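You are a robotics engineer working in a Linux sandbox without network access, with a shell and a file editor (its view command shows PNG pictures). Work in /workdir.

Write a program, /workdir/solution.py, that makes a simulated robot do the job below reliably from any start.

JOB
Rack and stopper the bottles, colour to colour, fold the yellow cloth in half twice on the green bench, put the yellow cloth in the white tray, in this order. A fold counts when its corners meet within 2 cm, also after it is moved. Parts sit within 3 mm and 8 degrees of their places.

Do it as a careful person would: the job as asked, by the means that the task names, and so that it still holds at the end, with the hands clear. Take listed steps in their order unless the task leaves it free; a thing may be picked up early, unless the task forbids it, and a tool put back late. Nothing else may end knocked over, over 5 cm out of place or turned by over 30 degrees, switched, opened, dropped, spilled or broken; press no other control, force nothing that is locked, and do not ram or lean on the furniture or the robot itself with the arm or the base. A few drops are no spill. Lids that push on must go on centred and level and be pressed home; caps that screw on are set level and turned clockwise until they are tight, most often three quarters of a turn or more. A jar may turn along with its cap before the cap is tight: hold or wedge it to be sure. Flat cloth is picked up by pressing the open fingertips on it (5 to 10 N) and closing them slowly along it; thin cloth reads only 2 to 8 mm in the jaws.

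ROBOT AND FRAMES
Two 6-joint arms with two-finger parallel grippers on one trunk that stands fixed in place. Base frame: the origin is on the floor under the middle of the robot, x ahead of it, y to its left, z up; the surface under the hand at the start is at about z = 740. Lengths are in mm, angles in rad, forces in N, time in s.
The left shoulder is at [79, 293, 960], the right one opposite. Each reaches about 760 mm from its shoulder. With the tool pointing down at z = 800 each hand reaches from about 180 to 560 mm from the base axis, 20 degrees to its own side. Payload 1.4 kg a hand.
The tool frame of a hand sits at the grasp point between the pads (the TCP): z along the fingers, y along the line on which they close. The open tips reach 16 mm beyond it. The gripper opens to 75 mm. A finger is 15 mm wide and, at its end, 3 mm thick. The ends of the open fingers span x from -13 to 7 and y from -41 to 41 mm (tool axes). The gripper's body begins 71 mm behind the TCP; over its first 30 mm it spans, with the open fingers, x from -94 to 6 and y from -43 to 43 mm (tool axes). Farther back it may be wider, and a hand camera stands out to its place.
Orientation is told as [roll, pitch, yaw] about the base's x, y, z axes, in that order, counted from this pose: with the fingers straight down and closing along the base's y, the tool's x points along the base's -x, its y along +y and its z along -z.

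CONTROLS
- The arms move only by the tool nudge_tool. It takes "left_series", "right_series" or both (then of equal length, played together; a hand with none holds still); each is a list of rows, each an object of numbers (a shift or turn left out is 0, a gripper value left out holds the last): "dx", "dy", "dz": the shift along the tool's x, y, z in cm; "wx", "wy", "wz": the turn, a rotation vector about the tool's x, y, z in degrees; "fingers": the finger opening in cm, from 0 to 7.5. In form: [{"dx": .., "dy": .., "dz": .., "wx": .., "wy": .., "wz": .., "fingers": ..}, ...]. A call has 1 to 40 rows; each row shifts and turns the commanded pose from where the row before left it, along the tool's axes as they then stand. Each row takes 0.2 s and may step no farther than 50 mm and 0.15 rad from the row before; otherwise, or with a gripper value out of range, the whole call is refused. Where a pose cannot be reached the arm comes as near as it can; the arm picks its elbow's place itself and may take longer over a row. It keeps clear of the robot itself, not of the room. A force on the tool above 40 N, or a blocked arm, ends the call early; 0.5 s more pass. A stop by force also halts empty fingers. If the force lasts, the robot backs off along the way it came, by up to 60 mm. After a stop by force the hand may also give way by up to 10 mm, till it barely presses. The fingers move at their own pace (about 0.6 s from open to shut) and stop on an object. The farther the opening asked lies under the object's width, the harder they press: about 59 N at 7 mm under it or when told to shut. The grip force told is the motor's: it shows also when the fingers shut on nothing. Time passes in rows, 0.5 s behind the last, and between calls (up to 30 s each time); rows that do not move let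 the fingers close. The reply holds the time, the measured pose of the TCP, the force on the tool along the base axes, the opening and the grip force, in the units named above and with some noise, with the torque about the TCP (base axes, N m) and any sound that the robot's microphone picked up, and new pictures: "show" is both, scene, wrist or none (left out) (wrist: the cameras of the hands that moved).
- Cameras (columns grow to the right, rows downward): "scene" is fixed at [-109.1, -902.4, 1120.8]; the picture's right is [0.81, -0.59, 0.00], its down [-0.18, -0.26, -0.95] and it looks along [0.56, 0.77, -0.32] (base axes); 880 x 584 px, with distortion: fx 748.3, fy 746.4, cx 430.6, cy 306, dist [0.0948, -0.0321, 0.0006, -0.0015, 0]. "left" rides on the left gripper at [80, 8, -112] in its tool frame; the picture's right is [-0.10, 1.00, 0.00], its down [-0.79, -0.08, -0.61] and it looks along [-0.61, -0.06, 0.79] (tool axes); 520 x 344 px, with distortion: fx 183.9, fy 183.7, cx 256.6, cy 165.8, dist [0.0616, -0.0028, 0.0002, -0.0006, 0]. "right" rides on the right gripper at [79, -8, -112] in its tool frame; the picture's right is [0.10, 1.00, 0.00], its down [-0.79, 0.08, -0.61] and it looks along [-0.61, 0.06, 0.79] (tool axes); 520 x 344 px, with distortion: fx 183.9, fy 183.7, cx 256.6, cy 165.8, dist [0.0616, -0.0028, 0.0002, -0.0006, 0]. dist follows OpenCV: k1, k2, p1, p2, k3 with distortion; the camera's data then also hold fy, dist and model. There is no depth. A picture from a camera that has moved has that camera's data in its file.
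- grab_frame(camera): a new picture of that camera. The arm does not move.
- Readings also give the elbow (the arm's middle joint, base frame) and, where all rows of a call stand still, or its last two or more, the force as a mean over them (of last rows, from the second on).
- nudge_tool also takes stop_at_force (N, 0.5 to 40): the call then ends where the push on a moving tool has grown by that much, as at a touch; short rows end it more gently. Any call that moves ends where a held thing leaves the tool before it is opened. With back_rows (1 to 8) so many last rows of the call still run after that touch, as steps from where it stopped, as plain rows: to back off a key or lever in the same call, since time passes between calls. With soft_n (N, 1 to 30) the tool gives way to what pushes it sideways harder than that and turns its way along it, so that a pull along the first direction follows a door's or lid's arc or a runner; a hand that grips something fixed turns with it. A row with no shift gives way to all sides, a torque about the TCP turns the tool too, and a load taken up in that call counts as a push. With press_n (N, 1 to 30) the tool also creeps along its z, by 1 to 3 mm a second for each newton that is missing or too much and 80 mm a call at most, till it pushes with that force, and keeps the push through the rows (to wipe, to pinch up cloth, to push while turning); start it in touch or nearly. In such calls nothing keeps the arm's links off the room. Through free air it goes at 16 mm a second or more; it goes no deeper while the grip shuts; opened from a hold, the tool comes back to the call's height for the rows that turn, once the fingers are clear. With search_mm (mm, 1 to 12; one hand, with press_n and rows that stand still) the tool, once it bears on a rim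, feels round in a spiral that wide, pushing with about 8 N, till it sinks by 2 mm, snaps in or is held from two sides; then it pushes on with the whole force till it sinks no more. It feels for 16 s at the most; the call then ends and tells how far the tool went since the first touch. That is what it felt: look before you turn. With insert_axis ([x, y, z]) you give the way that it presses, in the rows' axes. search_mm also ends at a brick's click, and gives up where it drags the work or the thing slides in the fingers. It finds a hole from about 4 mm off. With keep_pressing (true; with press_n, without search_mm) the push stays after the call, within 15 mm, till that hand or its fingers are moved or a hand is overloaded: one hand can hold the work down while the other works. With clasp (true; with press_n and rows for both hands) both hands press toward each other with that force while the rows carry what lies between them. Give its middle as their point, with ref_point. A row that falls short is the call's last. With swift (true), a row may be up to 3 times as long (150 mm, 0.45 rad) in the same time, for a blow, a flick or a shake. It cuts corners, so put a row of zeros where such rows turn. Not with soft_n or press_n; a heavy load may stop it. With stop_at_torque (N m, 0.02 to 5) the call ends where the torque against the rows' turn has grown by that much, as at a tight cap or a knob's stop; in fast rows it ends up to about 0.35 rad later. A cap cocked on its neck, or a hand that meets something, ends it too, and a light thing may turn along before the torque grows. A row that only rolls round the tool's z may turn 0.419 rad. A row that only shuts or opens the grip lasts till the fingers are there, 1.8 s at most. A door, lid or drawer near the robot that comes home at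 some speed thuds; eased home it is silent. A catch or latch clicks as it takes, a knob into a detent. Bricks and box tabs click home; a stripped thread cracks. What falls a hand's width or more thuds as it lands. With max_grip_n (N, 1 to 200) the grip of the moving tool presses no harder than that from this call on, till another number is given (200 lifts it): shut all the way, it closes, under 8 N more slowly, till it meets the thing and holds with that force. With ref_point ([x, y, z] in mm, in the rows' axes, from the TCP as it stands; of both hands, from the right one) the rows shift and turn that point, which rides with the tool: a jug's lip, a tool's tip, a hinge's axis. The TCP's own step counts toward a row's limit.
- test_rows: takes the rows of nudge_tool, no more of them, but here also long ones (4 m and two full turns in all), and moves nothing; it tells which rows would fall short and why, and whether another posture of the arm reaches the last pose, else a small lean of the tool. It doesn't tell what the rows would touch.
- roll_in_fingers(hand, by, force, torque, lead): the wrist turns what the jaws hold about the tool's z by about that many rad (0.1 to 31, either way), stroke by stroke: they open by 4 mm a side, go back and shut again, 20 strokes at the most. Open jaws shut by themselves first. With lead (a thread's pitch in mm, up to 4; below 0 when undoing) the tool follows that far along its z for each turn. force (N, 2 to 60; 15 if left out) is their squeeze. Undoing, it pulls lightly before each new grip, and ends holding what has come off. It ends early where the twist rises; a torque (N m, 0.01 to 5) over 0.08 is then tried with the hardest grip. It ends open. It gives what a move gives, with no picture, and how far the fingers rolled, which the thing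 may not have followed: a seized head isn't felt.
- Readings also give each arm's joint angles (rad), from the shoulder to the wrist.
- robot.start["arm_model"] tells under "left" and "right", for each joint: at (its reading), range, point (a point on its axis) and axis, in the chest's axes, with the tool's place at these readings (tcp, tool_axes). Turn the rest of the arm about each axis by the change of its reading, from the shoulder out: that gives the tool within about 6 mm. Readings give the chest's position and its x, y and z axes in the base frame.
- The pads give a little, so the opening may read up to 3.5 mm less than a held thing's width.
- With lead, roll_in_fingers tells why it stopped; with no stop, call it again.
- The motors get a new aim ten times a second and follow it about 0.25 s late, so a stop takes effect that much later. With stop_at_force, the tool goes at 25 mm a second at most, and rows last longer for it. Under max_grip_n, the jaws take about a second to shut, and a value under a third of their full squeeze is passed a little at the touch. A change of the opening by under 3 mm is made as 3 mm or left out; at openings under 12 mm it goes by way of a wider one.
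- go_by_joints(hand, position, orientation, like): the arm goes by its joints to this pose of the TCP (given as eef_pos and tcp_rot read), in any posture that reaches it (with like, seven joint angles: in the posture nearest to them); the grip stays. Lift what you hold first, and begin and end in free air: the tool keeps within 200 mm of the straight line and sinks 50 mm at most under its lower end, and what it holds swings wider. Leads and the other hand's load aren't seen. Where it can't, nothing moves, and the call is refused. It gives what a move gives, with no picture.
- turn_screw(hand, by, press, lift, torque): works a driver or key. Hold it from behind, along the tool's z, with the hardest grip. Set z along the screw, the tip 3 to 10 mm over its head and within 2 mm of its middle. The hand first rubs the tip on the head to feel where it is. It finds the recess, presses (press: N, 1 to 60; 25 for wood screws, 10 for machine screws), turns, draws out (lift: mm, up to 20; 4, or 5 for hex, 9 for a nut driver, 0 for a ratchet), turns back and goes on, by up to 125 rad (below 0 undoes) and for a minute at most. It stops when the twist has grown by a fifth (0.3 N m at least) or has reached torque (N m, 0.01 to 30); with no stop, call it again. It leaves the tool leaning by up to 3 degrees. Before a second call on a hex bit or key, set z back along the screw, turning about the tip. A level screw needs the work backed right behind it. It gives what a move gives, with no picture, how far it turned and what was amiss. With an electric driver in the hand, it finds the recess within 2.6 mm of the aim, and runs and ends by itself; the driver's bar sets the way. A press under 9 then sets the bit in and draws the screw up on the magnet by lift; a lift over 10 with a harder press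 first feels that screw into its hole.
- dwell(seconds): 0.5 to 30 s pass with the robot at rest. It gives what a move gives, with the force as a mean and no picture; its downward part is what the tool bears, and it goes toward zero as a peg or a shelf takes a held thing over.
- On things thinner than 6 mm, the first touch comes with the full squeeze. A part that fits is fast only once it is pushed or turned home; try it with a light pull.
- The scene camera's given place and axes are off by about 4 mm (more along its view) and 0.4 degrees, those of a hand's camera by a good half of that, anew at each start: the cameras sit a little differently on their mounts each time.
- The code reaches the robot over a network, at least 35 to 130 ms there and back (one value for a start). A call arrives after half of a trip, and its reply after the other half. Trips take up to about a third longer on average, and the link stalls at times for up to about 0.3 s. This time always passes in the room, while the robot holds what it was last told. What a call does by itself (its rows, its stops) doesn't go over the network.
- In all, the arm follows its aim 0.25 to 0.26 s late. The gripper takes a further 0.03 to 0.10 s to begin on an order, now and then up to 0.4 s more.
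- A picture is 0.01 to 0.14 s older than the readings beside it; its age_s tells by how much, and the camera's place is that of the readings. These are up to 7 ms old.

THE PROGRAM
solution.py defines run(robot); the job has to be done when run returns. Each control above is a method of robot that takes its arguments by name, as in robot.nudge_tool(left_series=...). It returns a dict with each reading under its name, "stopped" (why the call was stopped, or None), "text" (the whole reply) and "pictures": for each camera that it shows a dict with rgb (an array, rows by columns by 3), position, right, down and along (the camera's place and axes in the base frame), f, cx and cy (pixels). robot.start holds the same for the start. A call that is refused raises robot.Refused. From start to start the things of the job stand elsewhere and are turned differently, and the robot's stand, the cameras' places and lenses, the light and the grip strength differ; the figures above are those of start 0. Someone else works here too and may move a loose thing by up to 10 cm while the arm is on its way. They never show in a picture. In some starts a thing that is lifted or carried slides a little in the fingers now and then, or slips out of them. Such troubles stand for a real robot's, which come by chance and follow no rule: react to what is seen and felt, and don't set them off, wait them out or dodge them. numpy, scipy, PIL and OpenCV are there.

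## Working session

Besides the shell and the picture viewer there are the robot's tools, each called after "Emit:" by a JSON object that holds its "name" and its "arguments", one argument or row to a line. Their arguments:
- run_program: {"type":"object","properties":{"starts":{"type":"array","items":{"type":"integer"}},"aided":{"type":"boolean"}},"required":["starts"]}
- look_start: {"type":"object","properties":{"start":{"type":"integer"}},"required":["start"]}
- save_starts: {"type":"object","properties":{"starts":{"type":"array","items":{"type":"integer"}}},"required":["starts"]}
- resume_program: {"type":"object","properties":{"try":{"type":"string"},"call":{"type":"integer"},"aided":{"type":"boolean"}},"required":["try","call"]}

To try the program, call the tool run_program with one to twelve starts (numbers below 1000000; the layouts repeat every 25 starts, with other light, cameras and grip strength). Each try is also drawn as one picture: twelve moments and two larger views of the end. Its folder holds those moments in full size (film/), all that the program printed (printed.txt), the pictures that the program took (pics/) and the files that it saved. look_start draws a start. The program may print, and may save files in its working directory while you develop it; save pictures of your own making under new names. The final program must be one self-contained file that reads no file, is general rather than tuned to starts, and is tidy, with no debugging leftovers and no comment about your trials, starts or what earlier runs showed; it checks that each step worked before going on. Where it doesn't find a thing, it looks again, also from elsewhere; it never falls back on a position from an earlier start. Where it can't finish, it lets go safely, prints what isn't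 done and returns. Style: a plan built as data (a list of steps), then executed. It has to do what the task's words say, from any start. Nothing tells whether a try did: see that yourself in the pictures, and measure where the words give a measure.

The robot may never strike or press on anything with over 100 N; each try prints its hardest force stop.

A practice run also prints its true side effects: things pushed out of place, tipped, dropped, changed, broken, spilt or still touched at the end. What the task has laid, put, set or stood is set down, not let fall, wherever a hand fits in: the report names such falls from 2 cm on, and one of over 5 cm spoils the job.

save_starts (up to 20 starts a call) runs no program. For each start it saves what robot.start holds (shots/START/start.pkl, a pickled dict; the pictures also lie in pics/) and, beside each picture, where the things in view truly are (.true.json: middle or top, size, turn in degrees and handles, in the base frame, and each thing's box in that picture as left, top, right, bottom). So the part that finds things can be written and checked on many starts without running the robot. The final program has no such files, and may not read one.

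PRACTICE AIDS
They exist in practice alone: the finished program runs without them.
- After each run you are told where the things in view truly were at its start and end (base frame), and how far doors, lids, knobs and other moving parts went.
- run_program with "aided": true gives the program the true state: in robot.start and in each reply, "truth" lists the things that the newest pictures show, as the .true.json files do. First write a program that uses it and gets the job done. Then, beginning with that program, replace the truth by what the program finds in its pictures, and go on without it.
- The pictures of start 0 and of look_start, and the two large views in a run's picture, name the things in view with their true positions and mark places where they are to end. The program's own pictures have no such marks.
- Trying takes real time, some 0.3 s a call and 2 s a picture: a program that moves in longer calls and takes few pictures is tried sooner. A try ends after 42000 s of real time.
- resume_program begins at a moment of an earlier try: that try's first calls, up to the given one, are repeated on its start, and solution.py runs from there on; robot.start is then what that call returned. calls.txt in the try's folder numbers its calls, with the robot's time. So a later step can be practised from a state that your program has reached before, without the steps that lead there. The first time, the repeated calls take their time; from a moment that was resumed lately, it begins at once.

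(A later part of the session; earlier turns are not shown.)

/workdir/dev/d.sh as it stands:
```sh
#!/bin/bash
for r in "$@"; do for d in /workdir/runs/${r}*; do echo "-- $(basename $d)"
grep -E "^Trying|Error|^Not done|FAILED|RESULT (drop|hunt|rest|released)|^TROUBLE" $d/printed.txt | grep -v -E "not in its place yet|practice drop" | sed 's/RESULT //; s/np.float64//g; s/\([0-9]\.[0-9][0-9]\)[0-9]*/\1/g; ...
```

```bash
cd /workdir/dev; ./d.sh 132
```

```text
-- 132_start200
drop {'red bottle': 0.69}
hunt red bottle seed [602. 199.] score 0.45 tilt 87 dir -12 mid [586. 194. 767.] ([577.0, 201.0, 764.0], 106)
TROUBLE a move fell short
Trying to rack the red bottle: a move fell short.
TROUBLE stopped in row 1 (left hand): the force on the tool passed its limit at 45 N (the readings are from after the stop); the commanded pose is now
hunt red bottle seed [604. 197.] score 0.45 tilt 87 dir -13 mid [588. 193. 766.] ([577.0, 200.0, 763.0], 106)
TROUBLE stopped in row 12 (left hand): the force on the tool passed its limit at 40 N (the readings are from after the stop); the commanded pose is no
Trying to rack the red bottle: stopped in row 12 (left hand): the force on the tool passed its limit at 40 N (the readings are from after the stop); t
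hunt red bottle seed [605. 197.] score 0.41 tilt 87 dir -13 mid [588. 192. 765.] ([578.0, 202.0, 764.0], 107)
TROUBLE stopped in row 15 (left hand): the force on the tool passed its limit at 78 N (the readings are from after the stop); the commanded pose is no
Trying to rack the red bottle: stopped in row 15 (left hand): the force on the tool passed its limit at 78 N (the readings are from after the stop); t
hunt red bottle seed [604. 200.] score 0.53 tilt 97 dir -5 mid [589. 199. 757.] ([575.0, 202.0, 763.0], 106)
Trying to rack the red bottle: the red bottle has moved.
hunt red bottle seed [606. 200.] score 0.53 tilt 95 dir -7 mid [590. 198. 760.] ([575.0, 202.0, 763.0], 106)
-- 132_start201
drop {'blue bottle': 0.57}
hunt blue bottle seed [520. 347.] score 0.80 tilt 73 dir 155 mid [488. 360. 773.] ([485.0, 361.0, 776.0], 64)
Trying to rack the blue bottle: the fingers read 46 mm on the blue bottle.
hunt blue bottle seed [520. 347.] score 0.81 tilt 73 dir 156 mid [485. 357. 774.] ([483.0, 357.0, 776.0], 65)
rest slant -34 lean 0 dir 162 at [344. 303. 740.]
released blue bottle True [ 0.8 0.4 10. ] TRUE [ 0. 0. 16.] tilt 0
-- 132_start202
drop {'red bottle': 0.56}
hunt red bottle seed [521. 337.] score 0.84 tilt 90 dir 150 mid [493. 347. 767.] ([493.0, 348.0, 767.0], 87)
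rest slant -46 lean 2 dir -178 at [346. 266. 741.]
released red bottle True [-0.4 -0.4 10. ] TRUE [-0.3 0.1 16. ] tilt 0
-- 132_start203
drop {'blue bottle': 0.84}
hunt blue bottle seed [550. 221.] score 0.72 tilt 112 dir 42 mid [548. 214. 770.] ([546.0, 213.0, 769.0], 116)
Trying to rack the blue bottle: the fingers read 16 mm on the blue bottle.
hunt blue bottle seed [520. 165.] score 0.84 tilt 78 dir 47 mid [521. 177. 771.] ([520.0, 180.0, 770.0], 78)
Trying to rack the blue bottle: cannot set the fingers round the blue bottle.
hunt blue bottle seed [521. 162.] score 0.84 tilt 78 dir 45 mid [521. 174. 770.] ([521.0, 177.0, 770.0], 76)
Trying to rack the blue bottle: cannot set the fingers round the blue bottle.
hunt blue bottle seed [520. 161.] score 0.84 tilt 80 dir 44 mid [520. 173. 770.] ([521.0, 176.0, 770.0], 77)
rest slant 78 lean 90 dir 93 at [347. 175. 762.]
hunt blue bottle seed [362. 189.] score 0.79 tilt 92 dir 92 mid [345. 213. 764.] ([345.0, 214.0, 763.0], 90)
TROUBLE stopped in row 10 (left hand): the force on the tool passed its limit at 94 N (the readings are from after the stop); the commanded pose is no
Trying to rack the blue bottle: stopped in row 10 (left hand): the force on the tool passed its limit at 94 N (the readings are from after the stop); 
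hunt blue bottle seed [357. 189.] score 0.78 tilt 90 dir 94 mid [343. 214. 764.] ([345.0, 214.0, 763.0], 90)
rest slant 46 lean 1 dir -158 at [349. 202. 740.]
-- 132_start204
drop {'red bottle': 0.74}
hunt red bottle seed [503. 323.] score 0.48 tilt 2 dir 45 mid [503. 326. 789.] ([502.0, 325.0, 789.0], 7)
Trying to rack the red bottle: cannot get over the red bottle.
Trying to rack the red bottle: cannot get over the red bottle.
Trying to rack the red bottle: cannot get over the red bottle.
Trying to rack the red bottle: cannot get over the red bottle.
Trying to rack the red bottle: cannot get over the red bottle.
FAILED
-- 132_start205
drop {'blue bottle': 0.68}
hunt blue bottle seed [503. 365.] score 0.56 tilt 5 dir 45 mid [505. 366. 788.] ([502.0, 366.0, 790.0], 5)
released blue bottle True [ 0. 0.4 10. ] TRUE [ 0. 0. 16.] tilt 0
-- 132_start206
drop {'blue bottle': 0.68}
hunt blue bottle seed [601. 352.] score 0.77 tilt 103 dir 51 mid [601. 344. 764.] ([599.0, 341.0, 764.0], 106)
Trying to rack the blue bottle: the fingers read 16 mm on the blue bottle.
hunt blue bottle seed [602. 317.] score 0.80 tilt 90 dir 56 mid [586. 310. 767.] ([579.0, 312.0, 766.0], 90)
rest slant 97 lean 90 dir -110 at [358. 338. 762.]
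hunt blue bottle seed [374. 305.] score 0.76 tilt 92 dir -106 mid [344. 302. 764.] ([342.0, 298.0, 763.0], 90)
rest slant 46 lean 1 dir -138 at [355. 304. 740.]
released blue bottle True [ 0.9 0.7 10. ] TRUE [-1. -1. 16.] tilt 0
-- 132_start208
drop {'blue bottle': 0.92}
hunt blue bottle seed [483. 179.] score 0.53 tilt 100 dir 178 mid [439. 206. 777.] ([426.0, 207.0, 788.0], 65)
rest slant -54 lean 6 dir 68 at [346. 215. 742.]
released blue bottle True [ 0.5 -0.4 10. ] TRUE [ 0. 1. 16.] tilt 0
```

```bash
cd /workdir/runs; grep -B9 -A3 -m2 "^TROUBLE [as]" 132_start200/printed.txt | grep -v "CLOTH" | cut -c1-420 | head -30; echo; grep -B8 -A2 "^TROUBLE stopped in row 10" 132_start203/printed.txt | grep -v CLOTH| cut -c1-330
```

```text
   seen ....XXXXX.  corr [ 0.2  0.4 -0.1] [-0.  0.  0.] 
#61 131s move<land:1063<home_in:1253 L[578.6 191.3 784.9] t21 w60.8 F[ 2.  0. 13.] 
#62 131s steady<land:1064<home_in:1253 L[579.2 190.6 787.2] t21 w60.6 F[5. 0. 1.] 
#63 132s look_both<look:1075<home_in:1254 L[579.2 190.6 787.1] t21 w60.6 F[0. 1. 1.] 
   seen ....XXXXX.  corr [0.1 0.2 0. ] [-0.1  0.1  0. ] 
#64 136s move<land:1063<home_in:1253 L[578.7 191.8 784.2] t22 w60.8 F[ 1.  1. 13.] 
#65 136s steady<land:1064<home_in:1253 L[579.3 190.6 786.2] t22 w60.6 F[-4.  2.  4.] 
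#66 137s look_both<look:1075<home_in:1254 L[579.6 190.7 786.5] t22 w60.6 F[0. 1. 3.] 
   seen ....XXXXX.  corr [-0.1  0.2  0.3] [-0. -0.  0.] 
TROUBLE a move fell short
#67 141s move<land:1063<home_in:1253 L[579.1 191.3 783.9] t23 w60.8 F[-3.  0. 16.] 
Trying to rack the red bottle: a move fell short.
TROUBLE stopped in row 1 (left hand): the force on the tool passed its limit at 45 N (the readings are from after the stop); the commanded pose is now the mea
#68 142s grip<let_go:1861<attempt:1874 L[577.9 192.7 771. ] t22 w74.8 F[1. 0. 1.] STOPPED stopped in row 1 (left hand): the force on the tool passed its limit at 45 N (the readings are from after the stop); the commanded pose is now the measured one stops so far: 1, the hardest at 45 N | stopped in row 1 (left hand): the force on the tool passed its limit at 45 N (the readings are from after the stop); the commanded 
   MOVED blue density bottle [639.0, 239.0, 783.0] [659.0, 231.0, 783.0] -90.0 0
   MOVED black stopper [570.0, 240.0, 765.0] [568.0, 238.0, 765.0] -86.0 4

#235 502s move<land:1063<home_in:1253 L[344.9 211.5 780.6] t47 w60.7 F[-9.  1. 15.] 
#236 502s steady<land:1064<home_in:1253 L[344.4 212.5 782.1] t47 w61.4 F[0. 0. 3.] 
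#237 503s look_both<look:1075<home_in:1254 L[344.4 212.2 782.1] t47 w61.4 F[-1.  0.  2.] 
   seen XXX.X.XX..  corr [ 0.3  0.8 -0.4] [-0.  -0.1  0.1] 
#238 506s move<land:1063<home_in:1253 L[345.5 211.9 780.3] t47 w60.4 F[-15.   4.  25.] 
#239 506s steady<land:1064<home_in:1253 L[344.6 212.4 783.1] t48 w61.4 F[0. 1. 0.] 
#240 507s look_both<look:1075<home_in:1254 L[344.7 212.5 783. ] t48 w61.4 F[ 0.  0. -0.] 
   seen XXX.X.XX..  corr [ 0.3  0.4 -0. ] [ 0.  -0.   0.1] 
TROUBLE stopped in row 10 (left hand): the force on the tool passed its limit at 94 N (the readings are from after the stop); the commanded pose is now the me
#241 510s move<land:1063<home_in:1253 L[341.5 210.4 780.5] t49 w61.4 F[ 2.  2. -2.] STOPPED stopped in row 10 (left hand): the force on the tool passed its limit at 94 N (the readings are from after the stop); the commanded pose is now the measured one stops so far: 1, the hardest at 94 N | stopped in row 10 (left hand): the for
Trying to rack the blue bottle: stopped in row 10 (left hand): the force on the tool passed its limit at 94 N (the readings are from after the stop); the commanded pose is now the measured one.
```

```bash
cd /workdir; ls dev; wc -l dev/m*.py
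```

```text
build.sh
c.sh
c1.py
c2.py
c3.py
c4.py
c5.py
cal1.py
cal2.py
cal3.py
cal4.py
cal5.py
cal6.py
d.sh
d1.py
d2.py
dbg.py
e1.py
e10.py
e11.py
e12.py
e13.py
e14.py
e2.py
e3.py
e4.py
e5.py
e5b.py
e6.py
e6b.py
e7.py
e8.py
e9.py
ed.py
f1.py
f2.py
g.sh
g1.py
g10.py
g11.py
g12.py
g13.py
g14.py
g15.py
g16.py
g17.py
g18.py
g19.py
g2.py
g3.py
g4.py
g5.py
g6.py
g7.py
g8.py
g9.py
h.sh
hooks.py
kin0.py
l2.sh
last.sh
log0.py
m.sh
m1_base.py
m2_vision.py
m3_world.py
m4_motion.py
m5_bottles.py
m6_cloth.py
m7_plan.py
old
p.sh
par.py
plot.py
poses5.pkl
pre.py
qc5.pkl
r.sh
raw.py
s.sh
sc.py
sh.py
sheet.py
sv.py
t_a.py
t_b.py
t_c.py
t_f.py
t_f2.py
t_fall.py
t_fall2.py
t_fall3.py
t_ik.py
t_j.py
t_k.py
t_l.py
t_m.py
t_p.py
t_q.py
t_r.py
t_r2.py
t_reach.py
t_s.py
t_tray.py
t_tray2.py
t_tray3.py
t_w.py
t_wb.py
t_wb2.py
t_wb3.py
t_x.py
two.py
v.py
v.sh
v3.py
v3.sh
v4.py
v5.py
vis0.py
w.py
way.py
x_cloth.py
  247 dev/m1_base.py
  362 dev/m2_vision.py
  381 dev/m3_world.py
  117 dev/m4_motion.py
  387 dev/m5_bottles.py
  323 dev/m6_cloth.py
   77 dev/m7_plan.py
 1894 total
```

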